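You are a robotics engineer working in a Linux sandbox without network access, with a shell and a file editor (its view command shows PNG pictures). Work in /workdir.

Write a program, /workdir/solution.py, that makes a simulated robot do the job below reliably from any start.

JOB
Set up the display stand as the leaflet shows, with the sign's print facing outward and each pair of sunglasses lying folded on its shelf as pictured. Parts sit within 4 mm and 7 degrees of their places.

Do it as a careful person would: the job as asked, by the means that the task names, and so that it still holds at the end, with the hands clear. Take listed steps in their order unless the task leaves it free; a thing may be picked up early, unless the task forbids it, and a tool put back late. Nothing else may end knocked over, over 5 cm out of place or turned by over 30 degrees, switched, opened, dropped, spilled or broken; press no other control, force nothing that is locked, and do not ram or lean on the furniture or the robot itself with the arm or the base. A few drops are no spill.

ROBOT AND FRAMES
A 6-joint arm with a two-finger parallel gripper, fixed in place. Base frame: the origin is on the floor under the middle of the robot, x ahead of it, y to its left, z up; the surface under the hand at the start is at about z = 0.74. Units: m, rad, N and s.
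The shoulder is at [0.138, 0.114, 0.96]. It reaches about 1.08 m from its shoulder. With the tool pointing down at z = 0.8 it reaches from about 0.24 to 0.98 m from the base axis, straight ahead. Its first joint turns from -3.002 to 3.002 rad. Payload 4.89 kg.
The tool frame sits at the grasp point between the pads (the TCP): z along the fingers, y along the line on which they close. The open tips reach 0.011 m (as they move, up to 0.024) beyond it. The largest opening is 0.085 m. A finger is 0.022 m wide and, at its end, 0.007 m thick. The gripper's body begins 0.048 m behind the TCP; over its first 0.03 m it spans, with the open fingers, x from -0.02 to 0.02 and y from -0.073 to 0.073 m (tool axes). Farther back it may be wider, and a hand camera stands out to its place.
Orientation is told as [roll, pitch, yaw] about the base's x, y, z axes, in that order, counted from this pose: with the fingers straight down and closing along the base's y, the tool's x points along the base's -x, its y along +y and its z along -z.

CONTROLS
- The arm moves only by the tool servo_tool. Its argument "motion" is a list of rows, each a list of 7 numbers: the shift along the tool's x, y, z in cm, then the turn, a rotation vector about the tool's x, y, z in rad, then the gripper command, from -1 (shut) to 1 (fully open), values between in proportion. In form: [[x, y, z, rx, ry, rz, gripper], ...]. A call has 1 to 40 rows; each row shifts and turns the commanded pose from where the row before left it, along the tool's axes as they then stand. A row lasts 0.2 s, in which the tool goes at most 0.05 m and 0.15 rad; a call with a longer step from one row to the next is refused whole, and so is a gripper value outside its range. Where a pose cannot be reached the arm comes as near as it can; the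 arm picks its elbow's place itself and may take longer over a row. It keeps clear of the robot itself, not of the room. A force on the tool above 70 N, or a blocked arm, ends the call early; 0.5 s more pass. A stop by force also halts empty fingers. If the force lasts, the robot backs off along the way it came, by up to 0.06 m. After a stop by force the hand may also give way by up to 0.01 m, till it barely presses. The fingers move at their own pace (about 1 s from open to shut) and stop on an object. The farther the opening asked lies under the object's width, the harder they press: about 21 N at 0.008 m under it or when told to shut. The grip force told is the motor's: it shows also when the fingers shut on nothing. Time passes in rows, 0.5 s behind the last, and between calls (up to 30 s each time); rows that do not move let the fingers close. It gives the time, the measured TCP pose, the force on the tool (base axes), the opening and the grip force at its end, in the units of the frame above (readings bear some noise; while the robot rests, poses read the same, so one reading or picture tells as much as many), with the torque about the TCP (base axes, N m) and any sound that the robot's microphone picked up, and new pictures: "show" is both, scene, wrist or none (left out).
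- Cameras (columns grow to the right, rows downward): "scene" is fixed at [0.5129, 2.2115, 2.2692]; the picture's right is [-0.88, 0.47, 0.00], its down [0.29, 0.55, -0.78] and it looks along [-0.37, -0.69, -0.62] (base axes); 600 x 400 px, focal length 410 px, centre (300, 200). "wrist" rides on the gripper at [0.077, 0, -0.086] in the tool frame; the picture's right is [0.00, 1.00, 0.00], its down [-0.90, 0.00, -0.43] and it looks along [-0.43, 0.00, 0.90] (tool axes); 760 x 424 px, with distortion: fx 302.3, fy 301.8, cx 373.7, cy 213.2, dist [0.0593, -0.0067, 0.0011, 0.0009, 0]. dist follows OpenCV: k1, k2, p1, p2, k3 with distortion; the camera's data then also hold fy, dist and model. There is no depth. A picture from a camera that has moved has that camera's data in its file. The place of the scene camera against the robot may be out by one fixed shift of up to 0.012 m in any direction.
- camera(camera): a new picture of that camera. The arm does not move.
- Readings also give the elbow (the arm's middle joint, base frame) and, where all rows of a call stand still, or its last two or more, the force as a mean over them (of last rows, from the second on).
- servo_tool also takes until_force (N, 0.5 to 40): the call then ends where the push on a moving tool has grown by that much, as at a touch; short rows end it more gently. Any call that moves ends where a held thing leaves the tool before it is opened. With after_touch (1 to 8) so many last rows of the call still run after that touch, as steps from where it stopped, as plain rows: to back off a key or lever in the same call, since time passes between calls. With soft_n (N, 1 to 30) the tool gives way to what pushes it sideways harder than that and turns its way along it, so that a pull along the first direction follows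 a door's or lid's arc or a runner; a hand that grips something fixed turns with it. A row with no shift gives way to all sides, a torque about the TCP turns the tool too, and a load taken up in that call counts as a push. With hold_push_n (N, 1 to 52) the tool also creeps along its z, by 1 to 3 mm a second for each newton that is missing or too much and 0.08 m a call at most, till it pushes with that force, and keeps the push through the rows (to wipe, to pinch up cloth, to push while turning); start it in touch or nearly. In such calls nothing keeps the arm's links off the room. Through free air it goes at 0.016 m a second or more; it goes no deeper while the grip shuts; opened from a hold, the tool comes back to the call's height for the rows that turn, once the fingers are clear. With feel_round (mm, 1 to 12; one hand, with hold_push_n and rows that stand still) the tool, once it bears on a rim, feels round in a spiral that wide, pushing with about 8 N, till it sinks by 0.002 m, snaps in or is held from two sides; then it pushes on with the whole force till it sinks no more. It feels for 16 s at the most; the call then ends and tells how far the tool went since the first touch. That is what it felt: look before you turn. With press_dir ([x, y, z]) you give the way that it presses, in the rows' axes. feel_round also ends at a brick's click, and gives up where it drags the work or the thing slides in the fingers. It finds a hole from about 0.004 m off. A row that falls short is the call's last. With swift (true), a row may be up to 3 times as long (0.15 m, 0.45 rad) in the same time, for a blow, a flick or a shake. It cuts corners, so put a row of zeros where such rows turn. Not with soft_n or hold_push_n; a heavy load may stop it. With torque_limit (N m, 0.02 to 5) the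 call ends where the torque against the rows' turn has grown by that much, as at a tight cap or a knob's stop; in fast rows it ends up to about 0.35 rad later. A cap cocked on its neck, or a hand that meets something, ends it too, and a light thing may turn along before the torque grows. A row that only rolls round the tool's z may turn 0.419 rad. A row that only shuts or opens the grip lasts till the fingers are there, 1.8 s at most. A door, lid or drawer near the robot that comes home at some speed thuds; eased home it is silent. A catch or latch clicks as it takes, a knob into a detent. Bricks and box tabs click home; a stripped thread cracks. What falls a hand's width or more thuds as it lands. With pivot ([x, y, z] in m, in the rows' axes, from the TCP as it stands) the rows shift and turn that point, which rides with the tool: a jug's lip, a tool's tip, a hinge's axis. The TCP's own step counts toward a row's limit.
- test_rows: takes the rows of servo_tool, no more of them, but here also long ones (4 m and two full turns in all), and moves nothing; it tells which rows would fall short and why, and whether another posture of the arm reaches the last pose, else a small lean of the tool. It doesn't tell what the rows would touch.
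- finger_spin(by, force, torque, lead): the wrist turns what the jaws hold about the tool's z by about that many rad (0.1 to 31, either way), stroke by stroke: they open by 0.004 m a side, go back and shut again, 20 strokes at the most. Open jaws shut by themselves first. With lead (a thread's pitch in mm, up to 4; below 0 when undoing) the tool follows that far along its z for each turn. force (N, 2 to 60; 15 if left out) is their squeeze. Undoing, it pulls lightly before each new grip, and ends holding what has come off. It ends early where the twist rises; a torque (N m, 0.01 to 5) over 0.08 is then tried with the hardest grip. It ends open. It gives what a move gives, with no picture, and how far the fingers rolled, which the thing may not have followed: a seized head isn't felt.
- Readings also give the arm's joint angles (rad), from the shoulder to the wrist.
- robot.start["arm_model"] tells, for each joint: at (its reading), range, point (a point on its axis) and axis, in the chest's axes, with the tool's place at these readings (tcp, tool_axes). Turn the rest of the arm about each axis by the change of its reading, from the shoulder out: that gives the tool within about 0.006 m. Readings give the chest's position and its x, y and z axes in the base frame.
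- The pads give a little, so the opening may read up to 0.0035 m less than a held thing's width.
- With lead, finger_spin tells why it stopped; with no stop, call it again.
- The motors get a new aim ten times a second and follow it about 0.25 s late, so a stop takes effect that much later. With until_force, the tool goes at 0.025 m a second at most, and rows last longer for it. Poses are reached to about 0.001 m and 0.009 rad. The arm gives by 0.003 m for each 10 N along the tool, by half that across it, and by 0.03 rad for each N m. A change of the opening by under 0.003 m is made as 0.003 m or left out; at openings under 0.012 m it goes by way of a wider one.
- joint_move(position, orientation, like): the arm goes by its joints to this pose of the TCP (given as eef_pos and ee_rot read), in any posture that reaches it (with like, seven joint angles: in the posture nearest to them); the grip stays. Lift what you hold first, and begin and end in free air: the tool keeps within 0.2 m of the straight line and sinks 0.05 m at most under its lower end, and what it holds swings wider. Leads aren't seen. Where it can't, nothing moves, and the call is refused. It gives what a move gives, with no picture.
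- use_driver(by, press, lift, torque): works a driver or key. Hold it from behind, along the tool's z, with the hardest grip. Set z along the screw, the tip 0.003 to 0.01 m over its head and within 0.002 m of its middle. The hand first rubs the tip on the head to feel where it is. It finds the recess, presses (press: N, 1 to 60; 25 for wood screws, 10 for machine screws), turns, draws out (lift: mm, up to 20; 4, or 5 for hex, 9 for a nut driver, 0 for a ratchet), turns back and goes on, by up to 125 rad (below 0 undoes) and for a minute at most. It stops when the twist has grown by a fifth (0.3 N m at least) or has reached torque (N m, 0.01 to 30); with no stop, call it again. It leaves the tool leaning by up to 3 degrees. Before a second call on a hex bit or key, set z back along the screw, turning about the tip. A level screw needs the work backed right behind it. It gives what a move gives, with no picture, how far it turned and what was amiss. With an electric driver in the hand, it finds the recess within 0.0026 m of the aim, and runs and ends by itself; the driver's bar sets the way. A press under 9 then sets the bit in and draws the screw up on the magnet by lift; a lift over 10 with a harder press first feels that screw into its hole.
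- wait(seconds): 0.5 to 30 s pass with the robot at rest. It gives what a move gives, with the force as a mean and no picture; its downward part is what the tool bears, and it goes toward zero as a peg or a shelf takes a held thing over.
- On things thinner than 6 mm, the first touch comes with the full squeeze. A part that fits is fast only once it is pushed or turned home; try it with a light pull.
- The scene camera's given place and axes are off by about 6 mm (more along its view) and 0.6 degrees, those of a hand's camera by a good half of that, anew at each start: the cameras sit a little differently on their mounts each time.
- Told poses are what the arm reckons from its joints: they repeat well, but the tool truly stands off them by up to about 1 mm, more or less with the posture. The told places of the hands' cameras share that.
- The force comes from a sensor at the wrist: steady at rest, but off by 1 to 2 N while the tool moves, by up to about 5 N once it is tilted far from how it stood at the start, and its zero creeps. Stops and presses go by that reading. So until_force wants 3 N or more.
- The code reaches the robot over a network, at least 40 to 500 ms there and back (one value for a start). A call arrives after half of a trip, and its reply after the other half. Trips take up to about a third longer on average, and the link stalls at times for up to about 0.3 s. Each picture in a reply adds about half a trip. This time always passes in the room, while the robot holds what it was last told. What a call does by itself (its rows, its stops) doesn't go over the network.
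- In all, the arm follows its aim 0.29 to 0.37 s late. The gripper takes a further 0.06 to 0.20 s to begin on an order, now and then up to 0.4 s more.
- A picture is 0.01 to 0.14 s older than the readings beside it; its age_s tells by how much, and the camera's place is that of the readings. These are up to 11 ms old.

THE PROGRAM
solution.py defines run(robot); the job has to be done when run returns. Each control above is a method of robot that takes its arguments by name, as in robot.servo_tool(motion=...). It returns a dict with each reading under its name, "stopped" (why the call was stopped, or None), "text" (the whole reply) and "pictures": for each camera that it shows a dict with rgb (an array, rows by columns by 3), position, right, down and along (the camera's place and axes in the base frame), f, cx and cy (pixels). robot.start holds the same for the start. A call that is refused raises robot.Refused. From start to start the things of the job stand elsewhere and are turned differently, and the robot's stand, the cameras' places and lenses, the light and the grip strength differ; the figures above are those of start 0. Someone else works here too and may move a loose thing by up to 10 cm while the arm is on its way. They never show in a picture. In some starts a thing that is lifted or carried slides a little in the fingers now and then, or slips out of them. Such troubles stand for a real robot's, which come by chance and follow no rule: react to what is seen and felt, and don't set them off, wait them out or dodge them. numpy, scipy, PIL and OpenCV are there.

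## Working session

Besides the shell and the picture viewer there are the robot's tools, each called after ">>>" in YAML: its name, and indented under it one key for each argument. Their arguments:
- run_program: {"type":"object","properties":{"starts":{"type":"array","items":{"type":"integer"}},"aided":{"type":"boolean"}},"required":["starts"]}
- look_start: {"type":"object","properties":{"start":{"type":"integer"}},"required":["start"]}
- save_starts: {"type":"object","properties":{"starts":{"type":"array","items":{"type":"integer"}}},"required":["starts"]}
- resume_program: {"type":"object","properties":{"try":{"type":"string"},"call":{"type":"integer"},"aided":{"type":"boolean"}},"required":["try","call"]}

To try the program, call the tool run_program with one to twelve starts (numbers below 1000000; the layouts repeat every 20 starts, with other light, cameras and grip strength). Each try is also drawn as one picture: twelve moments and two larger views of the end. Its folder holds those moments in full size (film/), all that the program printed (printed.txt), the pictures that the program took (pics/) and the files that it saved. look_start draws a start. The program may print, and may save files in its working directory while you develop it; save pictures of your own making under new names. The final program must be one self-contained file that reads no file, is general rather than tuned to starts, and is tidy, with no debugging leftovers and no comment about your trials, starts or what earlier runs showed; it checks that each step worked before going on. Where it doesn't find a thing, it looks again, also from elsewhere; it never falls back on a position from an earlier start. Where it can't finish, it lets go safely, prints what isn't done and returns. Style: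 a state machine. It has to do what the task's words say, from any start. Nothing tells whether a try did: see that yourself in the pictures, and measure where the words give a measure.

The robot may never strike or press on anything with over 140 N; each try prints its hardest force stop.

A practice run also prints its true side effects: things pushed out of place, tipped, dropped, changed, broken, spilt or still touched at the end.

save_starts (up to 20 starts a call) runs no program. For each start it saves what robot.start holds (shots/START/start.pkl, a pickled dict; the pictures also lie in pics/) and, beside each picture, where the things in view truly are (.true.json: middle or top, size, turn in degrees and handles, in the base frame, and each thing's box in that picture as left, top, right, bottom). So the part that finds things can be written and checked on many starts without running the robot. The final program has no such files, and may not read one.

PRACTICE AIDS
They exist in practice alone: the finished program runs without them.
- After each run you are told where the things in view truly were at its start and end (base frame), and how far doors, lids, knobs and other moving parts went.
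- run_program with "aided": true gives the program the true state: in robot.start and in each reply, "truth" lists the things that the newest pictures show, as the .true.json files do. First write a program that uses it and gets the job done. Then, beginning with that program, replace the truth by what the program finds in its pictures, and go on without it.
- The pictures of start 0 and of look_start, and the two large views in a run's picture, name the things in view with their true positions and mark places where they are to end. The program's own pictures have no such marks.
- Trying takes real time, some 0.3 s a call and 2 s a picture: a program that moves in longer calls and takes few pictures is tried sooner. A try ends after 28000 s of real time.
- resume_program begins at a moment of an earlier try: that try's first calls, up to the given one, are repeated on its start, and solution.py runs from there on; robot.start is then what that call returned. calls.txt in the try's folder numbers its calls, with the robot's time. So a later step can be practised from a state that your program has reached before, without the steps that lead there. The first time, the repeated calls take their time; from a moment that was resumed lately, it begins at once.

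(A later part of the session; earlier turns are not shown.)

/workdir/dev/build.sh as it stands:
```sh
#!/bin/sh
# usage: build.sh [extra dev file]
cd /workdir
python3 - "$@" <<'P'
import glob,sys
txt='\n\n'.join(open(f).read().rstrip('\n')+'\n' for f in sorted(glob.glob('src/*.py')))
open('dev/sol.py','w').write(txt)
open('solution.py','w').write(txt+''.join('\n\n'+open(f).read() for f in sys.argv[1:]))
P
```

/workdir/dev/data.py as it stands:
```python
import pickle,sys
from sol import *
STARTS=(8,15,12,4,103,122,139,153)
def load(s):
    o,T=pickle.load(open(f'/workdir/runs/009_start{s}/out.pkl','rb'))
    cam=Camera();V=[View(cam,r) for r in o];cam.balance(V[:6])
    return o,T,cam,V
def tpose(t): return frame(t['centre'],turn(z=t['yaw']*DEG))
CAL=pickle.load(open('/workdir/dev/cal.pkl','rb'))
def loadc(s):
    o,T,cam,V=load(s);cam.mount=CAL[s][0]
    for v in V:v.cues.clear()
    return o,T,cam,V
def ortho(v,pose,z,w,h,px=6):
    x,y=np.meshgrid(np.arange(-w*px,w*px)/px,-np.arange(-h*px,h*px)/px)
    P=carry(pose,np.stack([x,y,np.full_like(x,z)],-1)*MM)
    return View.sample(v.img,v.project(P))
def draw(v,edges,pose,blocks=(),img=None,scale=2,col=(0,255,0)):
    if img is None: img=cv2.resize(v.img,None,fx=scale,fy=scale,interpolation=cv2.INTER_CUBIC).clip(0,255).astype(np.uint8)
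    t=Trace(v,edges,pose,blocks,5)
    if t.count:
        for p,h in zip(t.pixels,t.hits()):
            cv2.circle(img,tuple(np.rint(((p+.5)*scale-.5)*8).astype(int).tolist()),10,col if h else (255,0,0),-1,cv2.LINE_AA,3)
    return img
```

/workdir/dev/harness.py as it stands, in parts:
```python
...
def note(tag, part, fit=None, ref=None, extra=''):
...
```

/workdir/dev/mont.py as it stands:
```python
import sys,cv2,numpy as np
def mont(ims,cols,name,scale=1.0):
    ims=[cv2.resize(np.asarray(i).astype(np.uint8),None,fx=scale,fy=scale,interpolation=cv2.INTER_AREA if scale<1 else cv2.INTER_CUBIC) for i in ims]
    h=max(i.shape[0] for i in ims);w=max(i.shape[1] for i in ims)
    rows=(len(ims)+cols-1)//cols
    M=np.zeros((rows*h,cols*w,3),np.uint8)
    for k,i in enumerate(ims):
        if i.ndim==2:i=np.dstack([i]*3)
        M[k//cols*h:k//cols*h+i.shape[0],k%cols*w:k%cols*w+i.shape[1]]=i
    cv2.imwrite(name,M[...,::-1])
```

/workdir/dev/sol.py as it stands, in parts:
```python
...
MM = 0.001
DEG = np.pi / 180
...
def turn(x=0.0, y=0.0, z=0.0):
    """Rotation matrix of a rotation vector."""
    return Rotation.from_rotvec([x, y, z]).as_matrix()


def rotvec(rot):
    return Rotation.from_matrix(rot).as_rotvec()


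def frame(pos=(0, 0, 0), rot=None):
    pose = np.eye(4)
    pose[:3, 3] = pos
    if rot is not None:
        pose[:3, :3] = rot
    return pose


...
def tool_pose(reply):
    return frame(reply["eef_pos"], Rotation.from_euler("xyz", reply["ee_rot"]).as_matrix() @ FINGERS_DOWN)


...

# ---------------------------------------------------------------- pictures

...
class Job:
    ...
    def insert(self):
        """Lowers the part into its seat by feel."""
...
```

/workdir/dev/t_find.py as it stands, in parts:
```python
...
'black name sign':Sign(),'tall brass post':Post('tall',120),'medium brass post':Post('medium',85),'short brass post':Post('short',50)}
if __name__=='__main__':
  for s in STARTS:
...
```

```bash
cd /workdir
cut -c1-220 runs/010_start1/log.txt
```

```text
 27 calibrated base     q0.89 s1.00 at [ 0.5205 -0.2222  0.7528] yaw 126.0 
 27 found      yellow su q0.96 s1.00 at [ 0.3636 -0.5347  0.7626] yaw -144.7 
 27 found      teal sung q0.94 s1.00 at [ 0.3174 -0.4675  0.7644] yaw -145.0 
 27 found      pink sung q0.96 s1.00 at [ 0.269  -0.3987  0.7623] yaw -144.6 
 27 found      sh-short  q0.87 s1.00 at [ 0.6463 -0.0195  0.756 ] yaw 45.9 
 27 found      sh-medium q0.83 s1.00 at [ 0.7664 -0.1351  0.7554] yaw 45.4 
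 27 found      sh-tall p q0.83 s1.00 at [ 0.7064 -0.0772  0.7557] yaw 45.7 
 27 found      sign     q0.90 s0.57 at [ 0.2168 -0.5371  0.7745] yaw 124.4 
 27 found      tall post q0.99 s0.74 at [ 0.8521 -0.045   0.8047] yaw 49.2 
 27 found      medium po q0.97 s0.65 at [0.7929 0.0123 0.7868] yaw 44.1 
 27 found      short pos q0.99 s0.62 at [0.7331 0.0703 0.7695] yaw 42.5 
 30 near       short pos q0.76 s0.62 d[-0.2  0.3  0.1] r[0.  0.  1.5] 
 33 between    short pos q1.00 s0.56 d[-0.4  0.6 -0.8] r[0.  0.  1.5] 
 34 gripped    short pos (0.0122, 33.0, [-0.6, -0.4, 0.3])
 36 held       short pos q0.00 s0.00 d[0. 0. 0.] r[0. 0. 0.] 
 38 held       short pos q1.00 s0.35 d[-0.3  0.3  0.9] r[-0.2 -2.9  0.2] 
 38 base       base     q0.97 s0.45 d[-0.1  0.1 -0.2] r[0. 0. 0.] 
 40 held       short pos q0.92 s0.38 d[ 1.9 -0.  -0.1] r[-0.4  5.3  0. ] 
 40 base       base     q1.00 s0.32 d[ 0.2 -0.2  0.1] r[ 0.   0.  -0.1] 
 42 lined      short pos [-0.1 -0.2 22.6]
 43 down       short pos (np.float64(20.2), [-0.5, 0.0, 0.9], "stopped in row 5: the force on the tool changed by as much as was asked; the commanded pose now lies on the row's line, as far along as the tool got")
 44 !! stopped in row 4: it sank and bears again, or is held from two sides; the commanded pose is now the measured one 
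 44 felt       short pos 
 45 down       short pos (np.float64(0.3), [-0.4, -0.4, 0.3], "stopped in row 3: the force on the tool changed by as much as was asked; the commanded pose now lies on the row's line, as far along as the tool got")
 48 base       base     q0.98 s0.45 d[ 0.8  0.2 -0. ] r[ 0.  0. -0.] 
 48 placed     short pos q0.86 s0.62 d[-0.2  0.3  0. ] r[-0.9  0.4  1.2] 
 51 near       medium po q1.00 s0.71 d[-0.8  0.6 -0.1] r[0.  0.  1.7] 
 55 between    medium po q1.00 s0.71 d[ 0.5  0.1 -0.9] r[0.  0.  0.5] 
 56 gripped    medium po (0.0122, 32.9, [-0.1, -0.1, 0.7])
 58 held       medium po q0.96 s0.46 d[0.  0.3 0.1] r[-0.3 -1.2  0. ] 
 60 held       medium po q1.00 s0.46 d[-0.3  0.   0.4] r[0.4 0.2 0.1] 
 60 base       base     q0.96 s0.55 d[ 0.4 -0.  -0.2] r[0.  0.  0.2] 
 62 held       medium po q0.92 s0.46 d[ 0.3  0.  -0.3] r[ 0.2 -0.1 -0. ] 
 62 base       base     q0.95 s0.49 d[ 0.2 -0.   0. ] r[0.  0.  0.1] 
 67 lined      medium po [-0.3 -0.4 23.6]
 68 down       medium po (np.float64(0.6), [-0.8, -0.3, 0.4], "stopped in row 17: the force on the tool changed by as much as was asked; the commanded pose now lies on the row's line, as far along as the tool got")
 71 base       base     q0.99 s0.56 d[-0.1 -0.3 -0.1] r[ 0.   0.  -0.1] 
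 71 placed     medium po q1.00 s0.75 d[-0.1  0.7 -0.1] r[-0.9  0.1  1. ] 
 74 near       tall post q0.89 s0.79 d[-0.5  0.1 -0.2] r[ 0.   0.  -2.2] 
 77 between    tall post q1.00 s0.79 d[ 0.6  0.4 -1.2] r[ 0.   0.  -0.4] 
 78 gripped    tall post (0.0122, 32.3, [-0.8, -0.6, 0.5])
 80 held       tall post q1.00 s0.60 d[-1.   0.1  1.1] r[ 0.2 -0.8  0.1] 
 82 held       tall post q1.00 s0.60 d[-0.4  0.1  0.5] r[0.1 0.1 0. ] 
 82 base       base     q1.00 s0.42 d[-0.   0.4 -0.4] r[0.  0.  0.1] 
 84 held       tall post q0.93 s0.63 d[ 0.8 -0.1  0.8] r[0.3 1.9 0.1] 
 84 base       base     q0.95 s0.33 d[ 0.5 -0.3 -0.3] r[0.  0.  0.2] 
 89 lined      tall post [ 0.2  0.5 23.1]
 90 down       tall post (np.float64(19.6), [-0.1, -0.1, 0.8], "stopped in row 6: the force on the tool changed by as much as was asked; the commanded pose now lies on the row's line, as far along as the tool got")
 91 felt       tall post 
 92 down       tall post (np.float64(17.7), [0.1, -0.9, 0.6], "stopped in row 4: the force on the tool changed by as much as was asked; the commanded pose now lies on the row's line, as far along as the tool got")
 93 !! stopped in row 4: it sank and bears again, or is held from two sides; the commanded pose is now the measured one 
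 93 felt       tall post 
 94 down       tall post (np.float64(-2.5), [0.2, 1.7, -0.8], None)
 97 base       base     q0.98 s0.39 d[-0.1 -0.5 -0. ] r[ 0.   0.  -0.1] 
 97 placed     tall post q1.00 s0.79 d[-0.4  0.3  0.1] r[-0.2  0.1  1.2] 
100 side       sign     q1.00 s0.59 d[-0.  -0.4 -0.3] r[0.  0.  0.6] 0.9421103
103 near       sign     q1.00 s0.59 d[0.2 0.2 0.1] r[ 0.   0.  -0.2] 
107 between    sign     q1.00 s0.54 d[ 0.1 -0.1  0.1] r[ 0.  0. -0.] 
108 gripped    sign     (0.0048, 30.1, [-0.5, -0.4, 0.6])
110 held       sign     q0.87 s0.56 d[ 3.6  0.1 -0. ] r[ 0.5  2.7 -0.3] 
112 held       sign     q0.81 s0.60 d[ 2.3 -0.8 -4.8] r[ 0.9 -0.5  0.1] 
112 base       base     q0.90 s0.30 d[-0.4 -0.3  1.1] r[ 0.   0.  -0.1] 
114 held       sign     q0.79 s0.61 d[ 2.6 -0.3 -2.1] r[ 0.   1.2 -0.1] 
114 base       base     q0.94 s0.27 d[-0.4  0.3  0. ] r[ 0.   0.  -0.2] 
119 lined      sign     [ 0.  -0.3 23.9]
120 down       sign     (np.float64(22.5), [-2.0, -1.1, -0.1], "stopped in row 4: the force on the tool changed by as much as was asked; the commanded pose now lies on the row's line, as far along as the tool got")
121 felt       sign     
122 down       sign     (np.float64(13.2), [1.4, 0.9, 0.1], "stopped in row 6: the force on the tool changed by as much as was asked; the commanded pose now lies on the row's line, as far along as the tool got")
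123 down       sign     (np.float64(13.1), [0.4, -0.4, 0.7], "stopped in row 3: the force on the tool changed by as much as was asked; the commanded pose now lies on the row's line, as far along as the tool got")
126 base       base     q0.73 s0.36 d[ 0.6 -1.9  0.3] r[0.  0.  0.1] 
126 placed     sign     q0.72 s0.60 d[-1.3  1.4  0.8] r[ 3.   2.6 -0.1] 
129 near       sh-short  q1.00 s1.00 d[-0.2  0.1 -1.2] r[0. 0. 0.] 
134 between    sh-short  q0.97 s0.85 d[-0.1 -0.6 -1. ] r[ 0.  0. -0.] 
135 gripped    sh-short  (0.0477, 31.7, [-0.5, -0.4, 0.2])
137 held       sh-short  q0.87 s0.44 d[0.4 0.5 0.7] r[-0.6 -0.5 -0.2] 
139 held       sh-short  q1.00 s0.44 d[ 0.1 -0.  -0.4] r[0.2 0.5 0.2] 
139 base       base     q0.76 s0.16 d[ 5.4 -7.1 -0.5] r[0.  0.  0.2] 
141 held       sh-short  q1.00 s0.44 d[-0.  -0.  -0.1] r[ 0.1 -0.1  0. ] 
141 base       base     q1.00 s0.11 d[-0.1  0.4 -0. ] r[ 0.   0.  -0.3] 
146 lined      sh-short  [ 0.6 -0.7 16.3]
147 down       sh-short  (np.float64(-0.1), [-0.4, -0.4, 1.2], "stopped in row 13: the force on the tool changed by as much as was asked; the commanded pose now lies on the row's line, as far along as the tool got")
150 base       base     q0.94 s0.26 d[-0.4 -0.2 -0. ] r[0.  0.  0.2] 
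150 placed     sh-short  q1.00 s1.00 d[ 0.8  0.2 -0.4] r[ 0.1 -0.1 -0.3] 
153 near       sh-medium q1.00 s1.00 d[-0.6 -0.3 -1.1] r[0.  0.  0.2] 
156 between    sh-medium q1.00 s0.85 d[-0.5 -0.1 -1. ] r[ 0.  0. -0.] 
157 gripped    sh-medium (0.0477, 32.1, [-1.0, -0.3, 0.4])
159 held       sh-medium q0.90 s0.44 d[0.5 0.5 0.7] r[-0.4 -0.2 -0.2] 
161 held       sh-medium q1.00 s0.44 d[ 0.   0.1 -0.5] r[-0.1  0.3  0. ] 
161 base       base     q0.81 s0.20 d[ 0.3 -0.2 -0. ] r[ 0.  0. -0.] 
163 held       sh-medium q1.00 s0.44 d[-0.  0. -0.] r[-0.  -0.1  0. ] 
163 base       base     q0.96 s0.17 d[0.2 0.3 0.3] r[0.  0.  0.2] 
168 lined      sh-medium [-0.1  0.6 17. ]
169 down       sh-medium (np.float64(-0.5), [-0.3, -0.6, 4.8], None)
172 base       base     q0.92 s0.30 d[ 0.  -0.6 -0.2] r[ 0.   0.  -0.2] 
172 placed     sh-medium q0.96 s1.00 d[ 0.9  0.5 -0.3] r[ 0.2 -0.1  0.2] 
175 near       sh-tall p q1.00 s1.00 d[-1.  -0.1 -0.7] r[0.  0.  0.5] 
178 between    sh-tall p q1.00 s0.82 d[-0.3 -0.4 -0.9] r[ 0.  0. -0.] 
179 gripped    sh-tall p (0.0477, 32.7, [-0.6, -0.8, 0.4])
181 held       sh-tall p q0.93 s0.44 d[0.4 0.5 1.1] r[-0.4 -0.5  0.1] 
183 held       sh-tall p q0.87 s0.44 d[-0.1  0.  -0.8] r[ 0.4 -0.3 -0. ] 
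183 base       base     q0.00 s0.00 d[0. 0. 0.] r[0. 0. 0.] 
```

View /workdir/runs/010_start1/film.png

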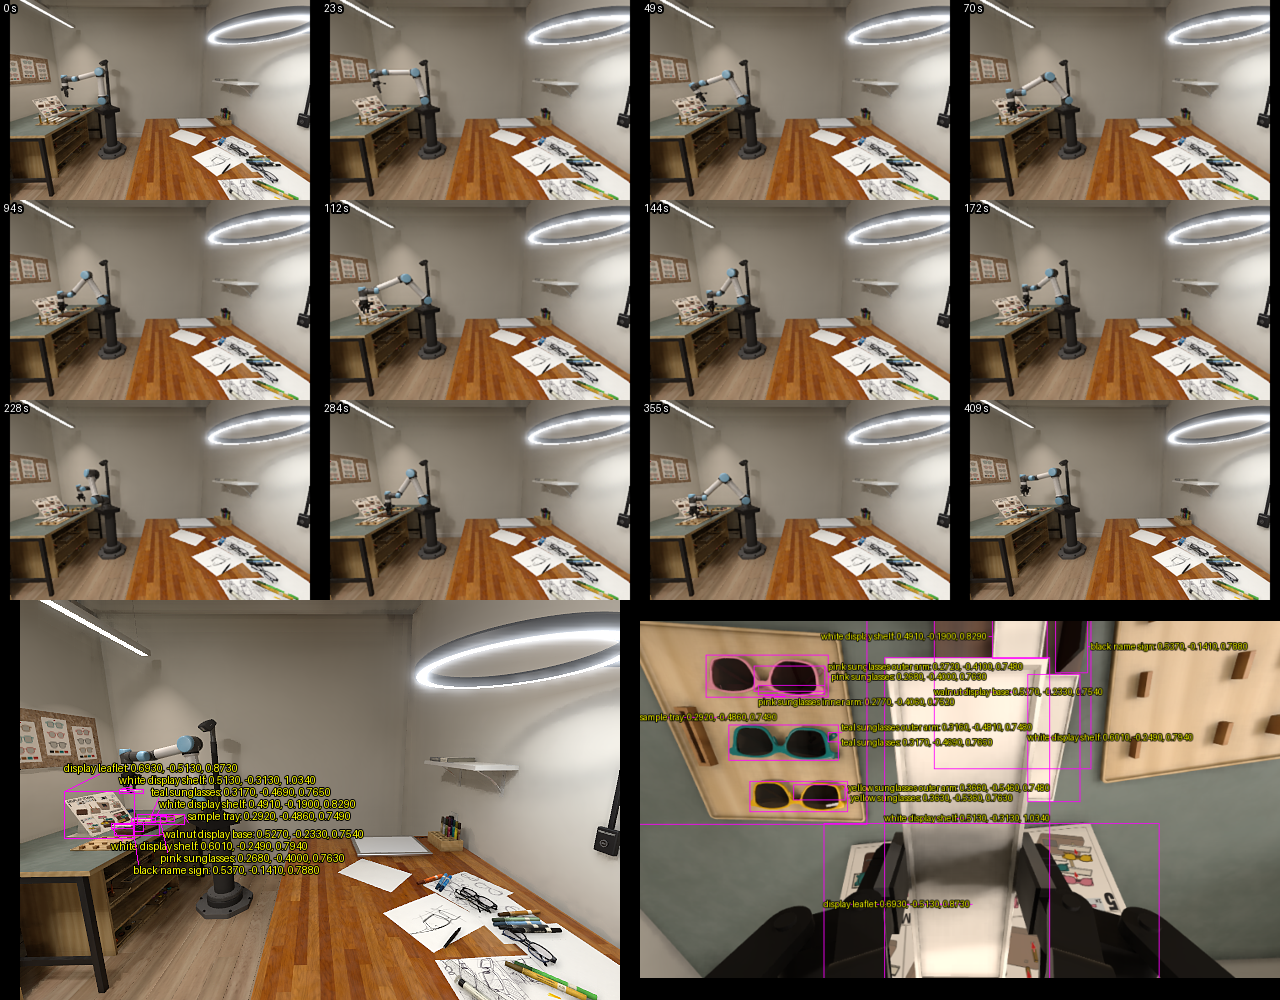

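```bash
cd /workdir && cat > dev/rec.py <<'E'
import pickle,sys,glob
from data import *
from mont import mont
def loadrec(name):
    start,REC=pickle.load(open(f'/workdir/runs/{name}/rec.pkl','rb'))[:2]
    return start,{i+1:r for i,r in enumerate(REC)}
def pic(R,i): return R[i][2]['pictures']['wrist']['rgb']
if __name__=='__main__':
    start,R=loadrec(sys.argv[1])
    ids=[int(a) for a in sys.argv[4:]]
    ims=[]
    for i in ids:
        while 'wrist' not in (R[i][2].get('pictures') or {}): i-=1
        im=pic(R,i).copy()
        if sys.argv[2]=='c': im=im[100:424,230:530].copy()
        cv2.putText(im,str(i),(5,20),0,.6,(255,0,0),2);ims.append(im)
    mont(ims,int(sys.argv[3]),'/workdir/dev/a.png',1.6 if sys.argv[2]=='c' else float(sys.argv[2]))
E
python3 dev/rec.py 010_start1 c 4 33 36 38 40 55 62 77 84 107 110 112 114
```

```text
(no output)
```

View /workdir/dev/a.png

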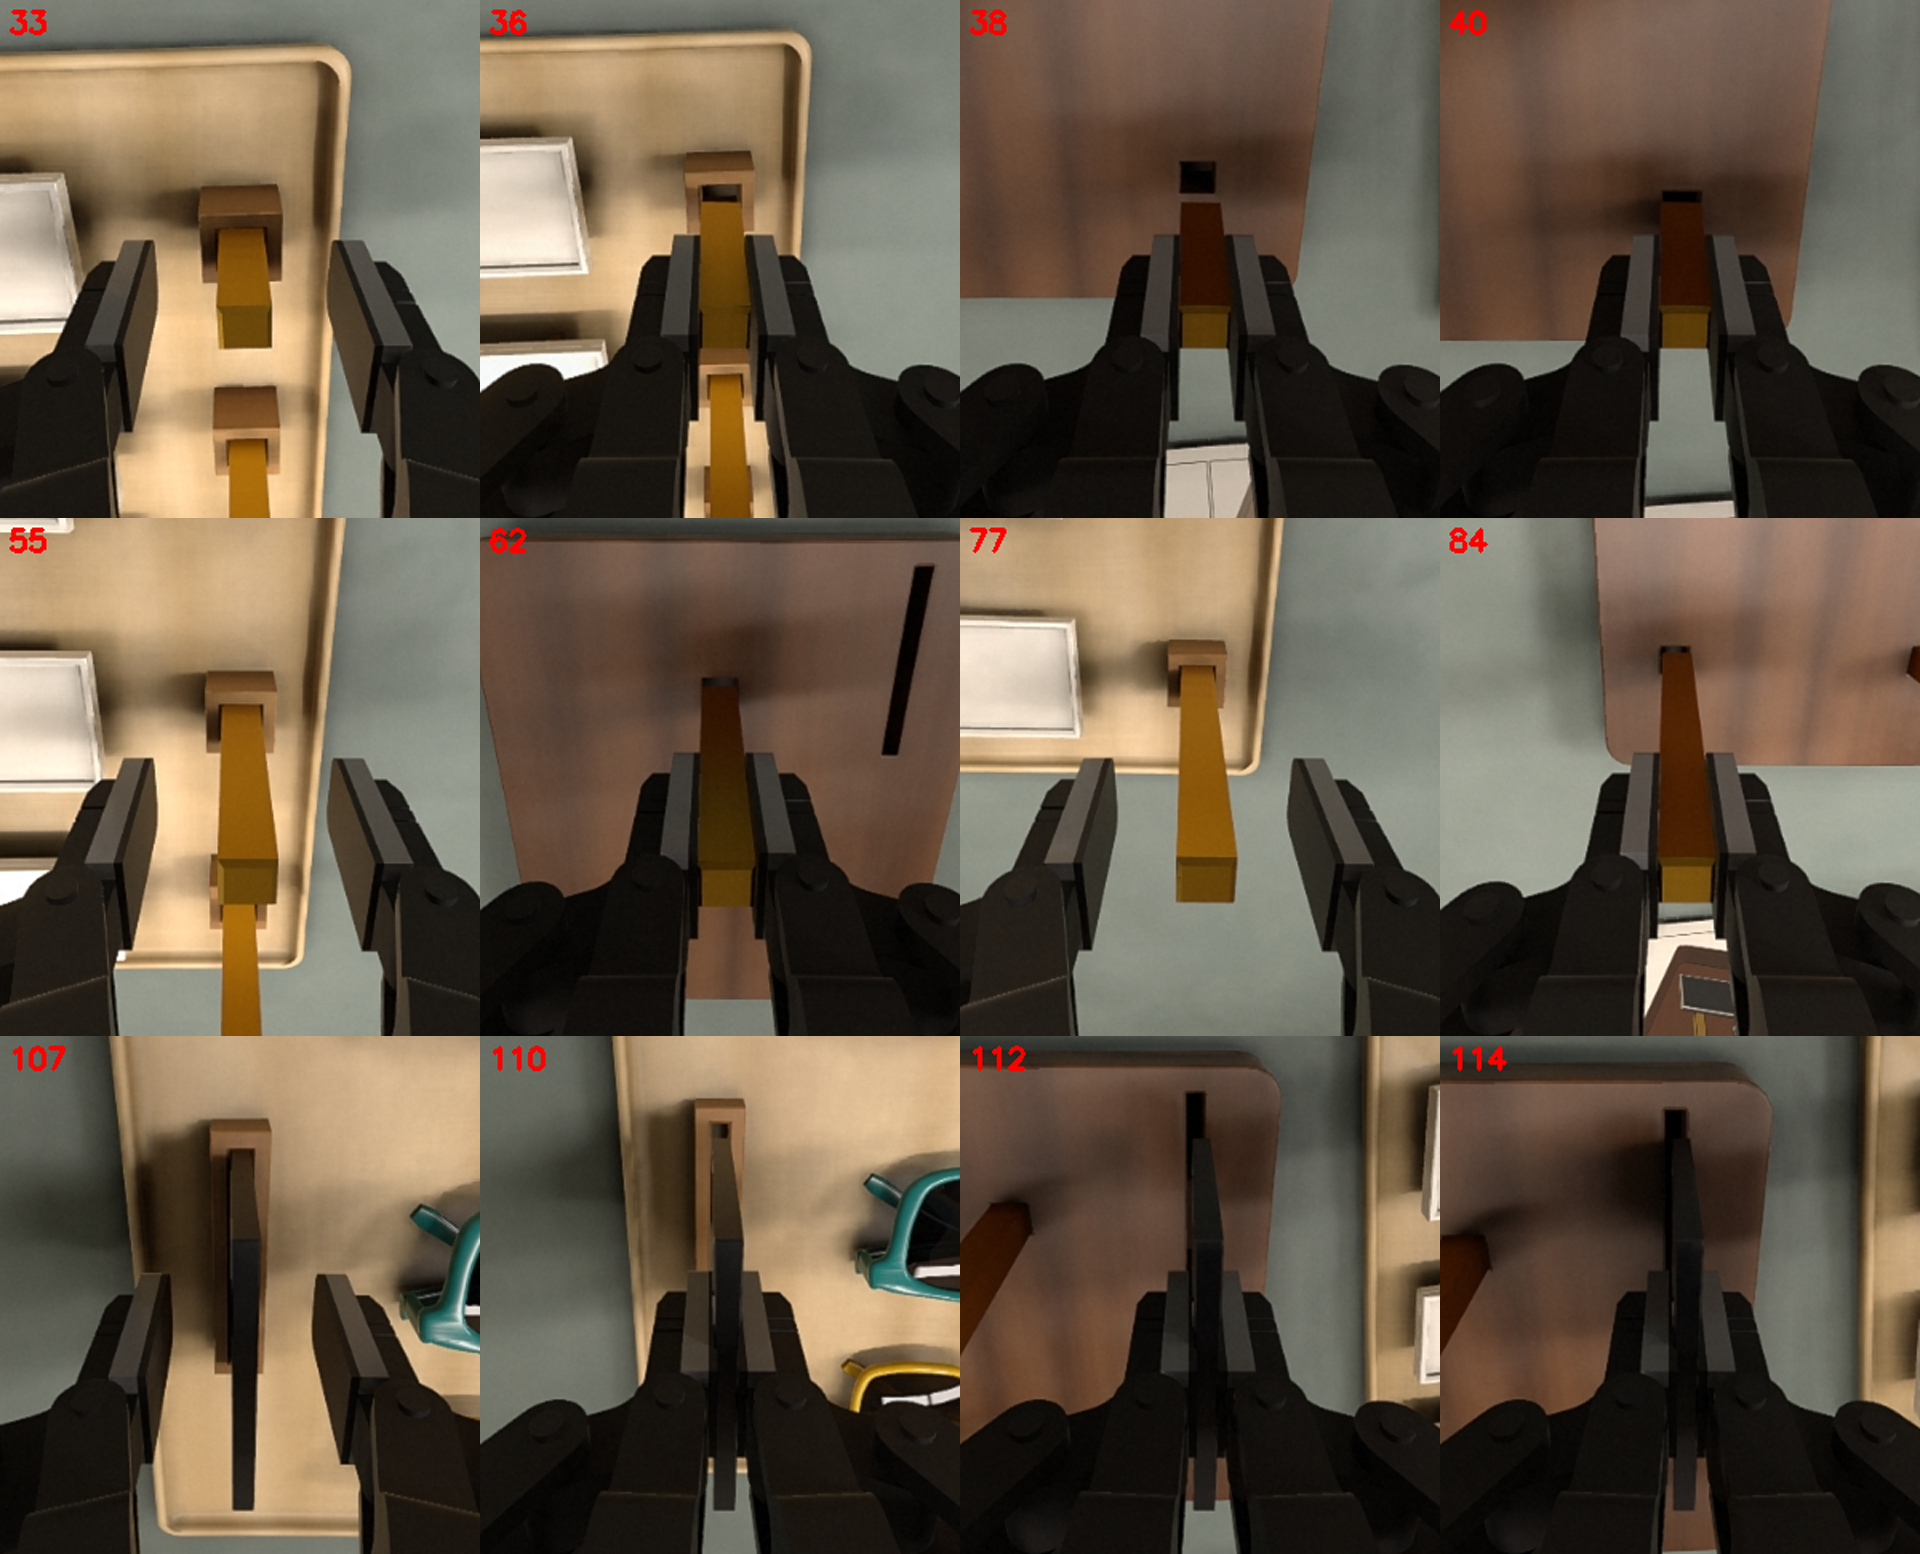

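```bash
cd /workdir && python3 - <<'E'
import sys;sys.path.insert(0,'dev')
from rec import *
np.set_printoptions(suppress=True,linewidth=200)
start,R=loadrec('010_start1')
for rng in (range(63,69),range(85,91),range(142,148)):
  for i in rng:
    a=tool_pose(R[i-1][2]);b=tool_pose(R[i][2]);c=a.copy()
    for r in R[i][1]['motion']: c=c@frame(np.array(r[:3])/100,turn(*r[3:6]))
    print(i,len(R[i][1]['motion']),'cmd',((c-a)[:3,3]/MM).round(1),(rotvec(c[:3,:3]@a[:3,:3].T)/DEG).round(2),'got',((b-a)[:3,3]/MM).round(1),(rotvec(b[:3,:3]@a[:3,:3].T)/DEG).round(2),'dq',np.round((np.array(R[i][2]['joint angles'])-R[i-1][2]['joint angles'])*1000))
  print()
for i in (44,91,93,121): print(R[i][2]['text'],'\n') if i==44 else print([l for l in R[i][2]['text'].split('\n') if l.split(':')[0] not in('t','torque','joint angles','elbow','chest position','chest axes','grip_width','finger_force')])
E
```

```text
63 1 cmd [ 0.4 -0.1 -3.1] [ 0.  0. -0.] got [-0.1  0.  -2.3] [0. 0. 0.] dq [0. 5. 0. 2. 7. 0. 0.]
64 1 cmd [ 0.5 -0.1 -0.8] [ 0.  0. -0.] got [-0.1  0.1 -1.8] [0. 0. 0.] dq [0. 4. 0. 1. 6. 0. 0.]
65 1 cmd [ 0.6 -0.2  1. ] [ 0.  0. -0.] got [ 1.5 -0.5  1.2] [0. 0. 0.] dq [ 2.  0.  0. -5. -6.  0.  2.]
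66 1 cmd [-0.9  0.3 -0.2] [ 0.  0. -0.] got [-0.5  0.8 -0.2] [0. 0. 0.] dq [0. 0. 0. 4. 2. 0. 0.]
67 1 cmd [-0.4 -0.5  0. ] [ 0.  0. -0.] got [-0.7 -0.9  0.6] [0. 0. 0.] dq [-2. -4.  0.  0. -2.  0. -2.]
68 17 cmd [  0.1   0.5 -26.6] [-0.09 -0.17  0.11] got [ -0.3   0.9 -23. ] [-0.37 -0.27  0.  ] dq [ 0. 49.  0. 28. 84.  2.  0.]

85 1 cmd [-0.2  0.2 -2.4] [-1.32 -1.01  0.19] got [ 0.   0.3 -2.4] [-1.42 -0.69 -0.  ] dq [ 5. -5.  0. 21. 45.  8.  4.]
86 1 cmd [0.5 0.1 0. ] [0. 0. 0.] got [-0.1  0.  -0.1] [ 0.05  0.03 -0.  ] dq [0. 0. 0. 0. 0. 0. 0.]
87 1 cmd [-0.1 -0.1  0.1] [ 0.04 -0.36  0.19] got [-0.1 -0.1 -0.4] [ 0.31 -0.42  0.01] dq [-5.  0.  0.  2.  0. -8. -6.]
88 1 cmd [-0.1 -0.5  0.5] [-0. -0. -0.] got [0.1 0.  0.6] [0. 0. 0.] dq [ 0.  0.  0.  0. -2.  0.  0.]
89 1 cmd [-0.2 -0.5 -0.1] [-0. -0. -0.] got [0. 0. 0.] [0. 0. 0.] dq [0. 0. 0. 0. 0. 0. 0.]
90 17 cmd [ -0.1   0.  -26.1] [-0.26  0.06  0.18] got [ 0.2 -1.2 -3.5] [0. 0. 0.] dq [-2.  7.  0.  1.  9. -2.  0.]

142 1 cmd [ 0.3 -0.6 -3.4] [-0.  0.  0.] got [ 0.7 -0.8 -3.2] [0. 0. 0.] dq [-1.  7.  0. -2.  6.  0. -2.]
143 1 cmd [-0.4  0.2 -0.2] [-0.  0.  0.] got [-0.7  0.5 -0.2] [0. 0. 0.] dq [1. 0. 0. 3. 1. 0. 2.]
144 1 cmd [ 0.3 -0.3 -0. ] [-0.  0.  0.] got [ 0.7 -0.8 -0.5] [0. 0. 0.] dq [-1.  2.  0. -3.  0.  0. -2.]
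145 1 cmd [-0.4  0.5  0.5] [-0.  0.  0.] got [-0.6  0.9  1.1] [0. 0. 0.] dq [ 0. -4.  0.  3. -1.  0.  0.]
146 1 cmd [ 0.2 -0.4 -0.6] [-0.  0.  0.] got [ 0.8 -1.1 -1.3] [0. 0. 0.] dq [ 0.  4.  0. -3.  1.  0.  0.]
147 13 cmd [ -0.7   0.7 -19.3] [-0.02 -0.22 -0.07] got [ -0.4   1.3 -16.4] [-0.12 -0.23 -0.  ] dq [ 0. 26.  0. 19. 47.  0.  2.]

t: 100.3
eef_pos: [0.5936, -0.2365, 0.7993]
ee_rot: [-0.007, -0.016, -0.94]
ft_force: [0.4, -0.9, 0.6]
mean force: [-0.9, 0.22, 5.26]
torque: [0.04, -0.09, 0.02]
grip_width: 0.0122
finger_force: 32.7
joint angles: [-0.644, 0.503, 0.0, 1.911, 2.426, 1.581, 0.297]
elbow: [0.228, -0.117, 1.3328]
joints allow a turn about the tool's z of: [2.618, -3.316]
the tool went since the first touch: [-0.0004, 0.0022, -0.0198]
chest position: [0.0001, 0.0001, 0.9599]
chest axes: [[1.0, 0.0, 0.0], [0.0, 1.0, 0.0], [0.0, 0.0, 1.0]]
stopped in row 4: it sank and bears again, or is held from two sides; the commanded pose is now the measured one 

['eef_pos: [0.5072, -0.3023, 0.8775]', 'ee_rot: [0.014, -0.025, -0.915]', 'ft_force: [0.5, -1.0, 7.1]', 'mean force: [-0.87, -0.28, 6.6]', "joints allow a turn about the tool's z of: [2.967, -3.142]", 'the tool went since the first touch: [-0.0005, 0.0001, -0.002]']
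['eef_pos: [0.5046, -0.3014, 0.859]', 'ee_rot: [0.03, -0.004, -0.937]', 'ft_force: [0.4, -0.4, 0.6]', 'mean force: [-0.08, -0.02, 5.76]', "joints allow a turn about the tool's z of: [2.967, -3.142]", 'the tool went since the first touch: [-0.0027, 0.0006, -0.0183]', 'stopped in row 4: it sank and bears again, or is held from two sides; the commanded pose is now the measured one']
['eef_pos: [0.535, -0.1413, 0.8151]', 'ee_rot: [0.03, -0.056, -0.937]', 'ft_force: [-3.5, 1.3, 10.8]', 'mean force: [-1.53, 0.42, 7.96]', "joints allow a turn about the tool's z of: [2.618, -3.316]", 'the tool went since the first touch: [-0.0023, -0.0031, -0.0039]']
```

```bash
cd /workdir && python3 - <<'E'
import sys;sys.path.insert(0,'dev')
from rec import *
np.set_printoptions(suppress=True,linewidth=200)
start,R=loadrec('010_start1')
c=tool_pose(start)
for i in range(1,92):
    mv=np.abs(np.array(R[i][1]['motion'])[:,:6]).sum()>0
    for r in R[i][1]['motion']: c=c@frame(np.array(r[:3])/100,turn(*r[3:6]))
    b=tool_pose(R[i][2])
    if R[i][2]['stopped']: c=b.copy();print('reset')
    elif mv: print(i,((b-c)[:3,3]/MM).round(1),(rotvec(b[:3,:3]@c[:3,:3].T)/DEG).round(2),end=' | ' if i%2 else '\n')
E
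```

```text
1 [0.1 0.2 0.2] [-0.11  0.    0.  ] | 2 [0.2 0.4 0.2] [-0.11  0.    0.  ]
4 [-0.1 -0.2  0.2] [ 0.01 -0.19  0.24]
6 [-0.2  0.5  0.1] [-0.15  0.05 -0.2 ]
8 [0.1 0.2 0.6] [-0.17  0.31  0.09]
10 [-0.2  0.3 -0.4] [-0.01  0.01 -0.2 ]
12 [-0.   0.6  0. ] [ 0.11  0.08 -0.21]
14 [-0.5  0.1  0.1] [0.08 0.02 0.1 ]
16 [-0.4  0.2 -0. ] [-0.1   0.07 -0.12]
18 [-0.6 -0.3  0. ] [-0.04 -0.08 -0.1 ]
20 [-0.2  0.4 -0.2] [-0.25  0.02  0.17]
22 [-0.6  0.2 -0.3] [ 0.12 -0.15  0.24]
24 [-1.   0.   0.1] [0.02 0.08 0.18]
26 [-0.8  0.2  0.1] [-0.03  0.16 -0.05]
29 [-0.2  0.3  0.3] [-0.12 -0.04  0.01] | 31 [-0.1  0.   0.5] [-0.08 -0.   -0.12] | 32 [-0.5  0.1  0.5] [ 0.12  0.03 -0.24]
35 [-0.8  0.4  0.6] [ 0.04  0.12 -0.24] | 37 [-1.3  0.4  0.7] [-0.    0.01 -0.03] | 39 [-0.7  0.2  1. ] [-0.46  0.04 -0.05] | 41 [-1.2  0.3  1.8] [-0.09  0.03 -0.07] | 42 [-1.3  0.1  1.4] [-0.09  0.03 -0.07]
reset
reset
reset
47 [-0.2 -0.2  0.2] [-0.07 -0.19  0.  ] | 50 [-1.4  0.7 -0.3] [ 0.05 -0.07 -0.12]
52 [-0.4  0.4 -0.5] [-0.19 -0.16 -0.03]
53 [-0.7  0.4 -0. ] [-0.11 -0.24 -0.03] | 54 [-0.9  0.3 -0.1] [-0.35 -0.32  0.07]
57 [-1.   0.2 -0.4] [-0.35 -0.32  0.07] | 59 [-0.5 -0.  -0.9] [-0.4  -0.26  0.28] | 61 [-0.1 -0.4 -1.4] [-0.02 -0.06  0.21] | 63 [-0.6 -0.2 -0.5] [-0.02 -0.06  0.21] | 64 [-1.3 -0.  -1.5] [-0.02 -0.06  0.21]
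65 [-0.4 -0.3 -1.3] [-0.02 -0.06  0.21] | 66 [ 0.   0.1 -1.4] [-0.02 -0.06  0.21]
67 [-0.3 -0.3 -0.8] [-0.02 -0.06  0.21] | reset
70 [ 0.4 -0.5  0. ] [-0.05 -0.03  0.  ]
73 [ 0.2 -0.6 -0.1] [-0.17  0.15 -0.13] | 75 [-0.1 -0.5  0.3] [-0.09  0.23  0.16] | 76 [-0.  -0.3  0.5] [0.31 0.25 0.29]
79 [-0.3 -0.6  0.9] [ 0.32  0.25 -0.06] | 81 [-0.2 -0.1  0.5] [-0.01  0.12  0.13] | 83 [-0.1 -0.   0.4] [-0.03 -0.06  0.2 ] | 85 [0.1 0.  0.6] [-0.07  0.09  0.01] | 86 [-0.5 -0.1  0.5] [-0.02  0.12  0.01]
87 [-0.5 -0.1 -0. ] [ 0.24  0.07 -0.18] | 88 [-0.3  0.4  0.1] [ 0.24  0.07 -0.18]
89 [-0.2  0.9  0.1] [ 0.24  0.07 -0.18] | reset
```

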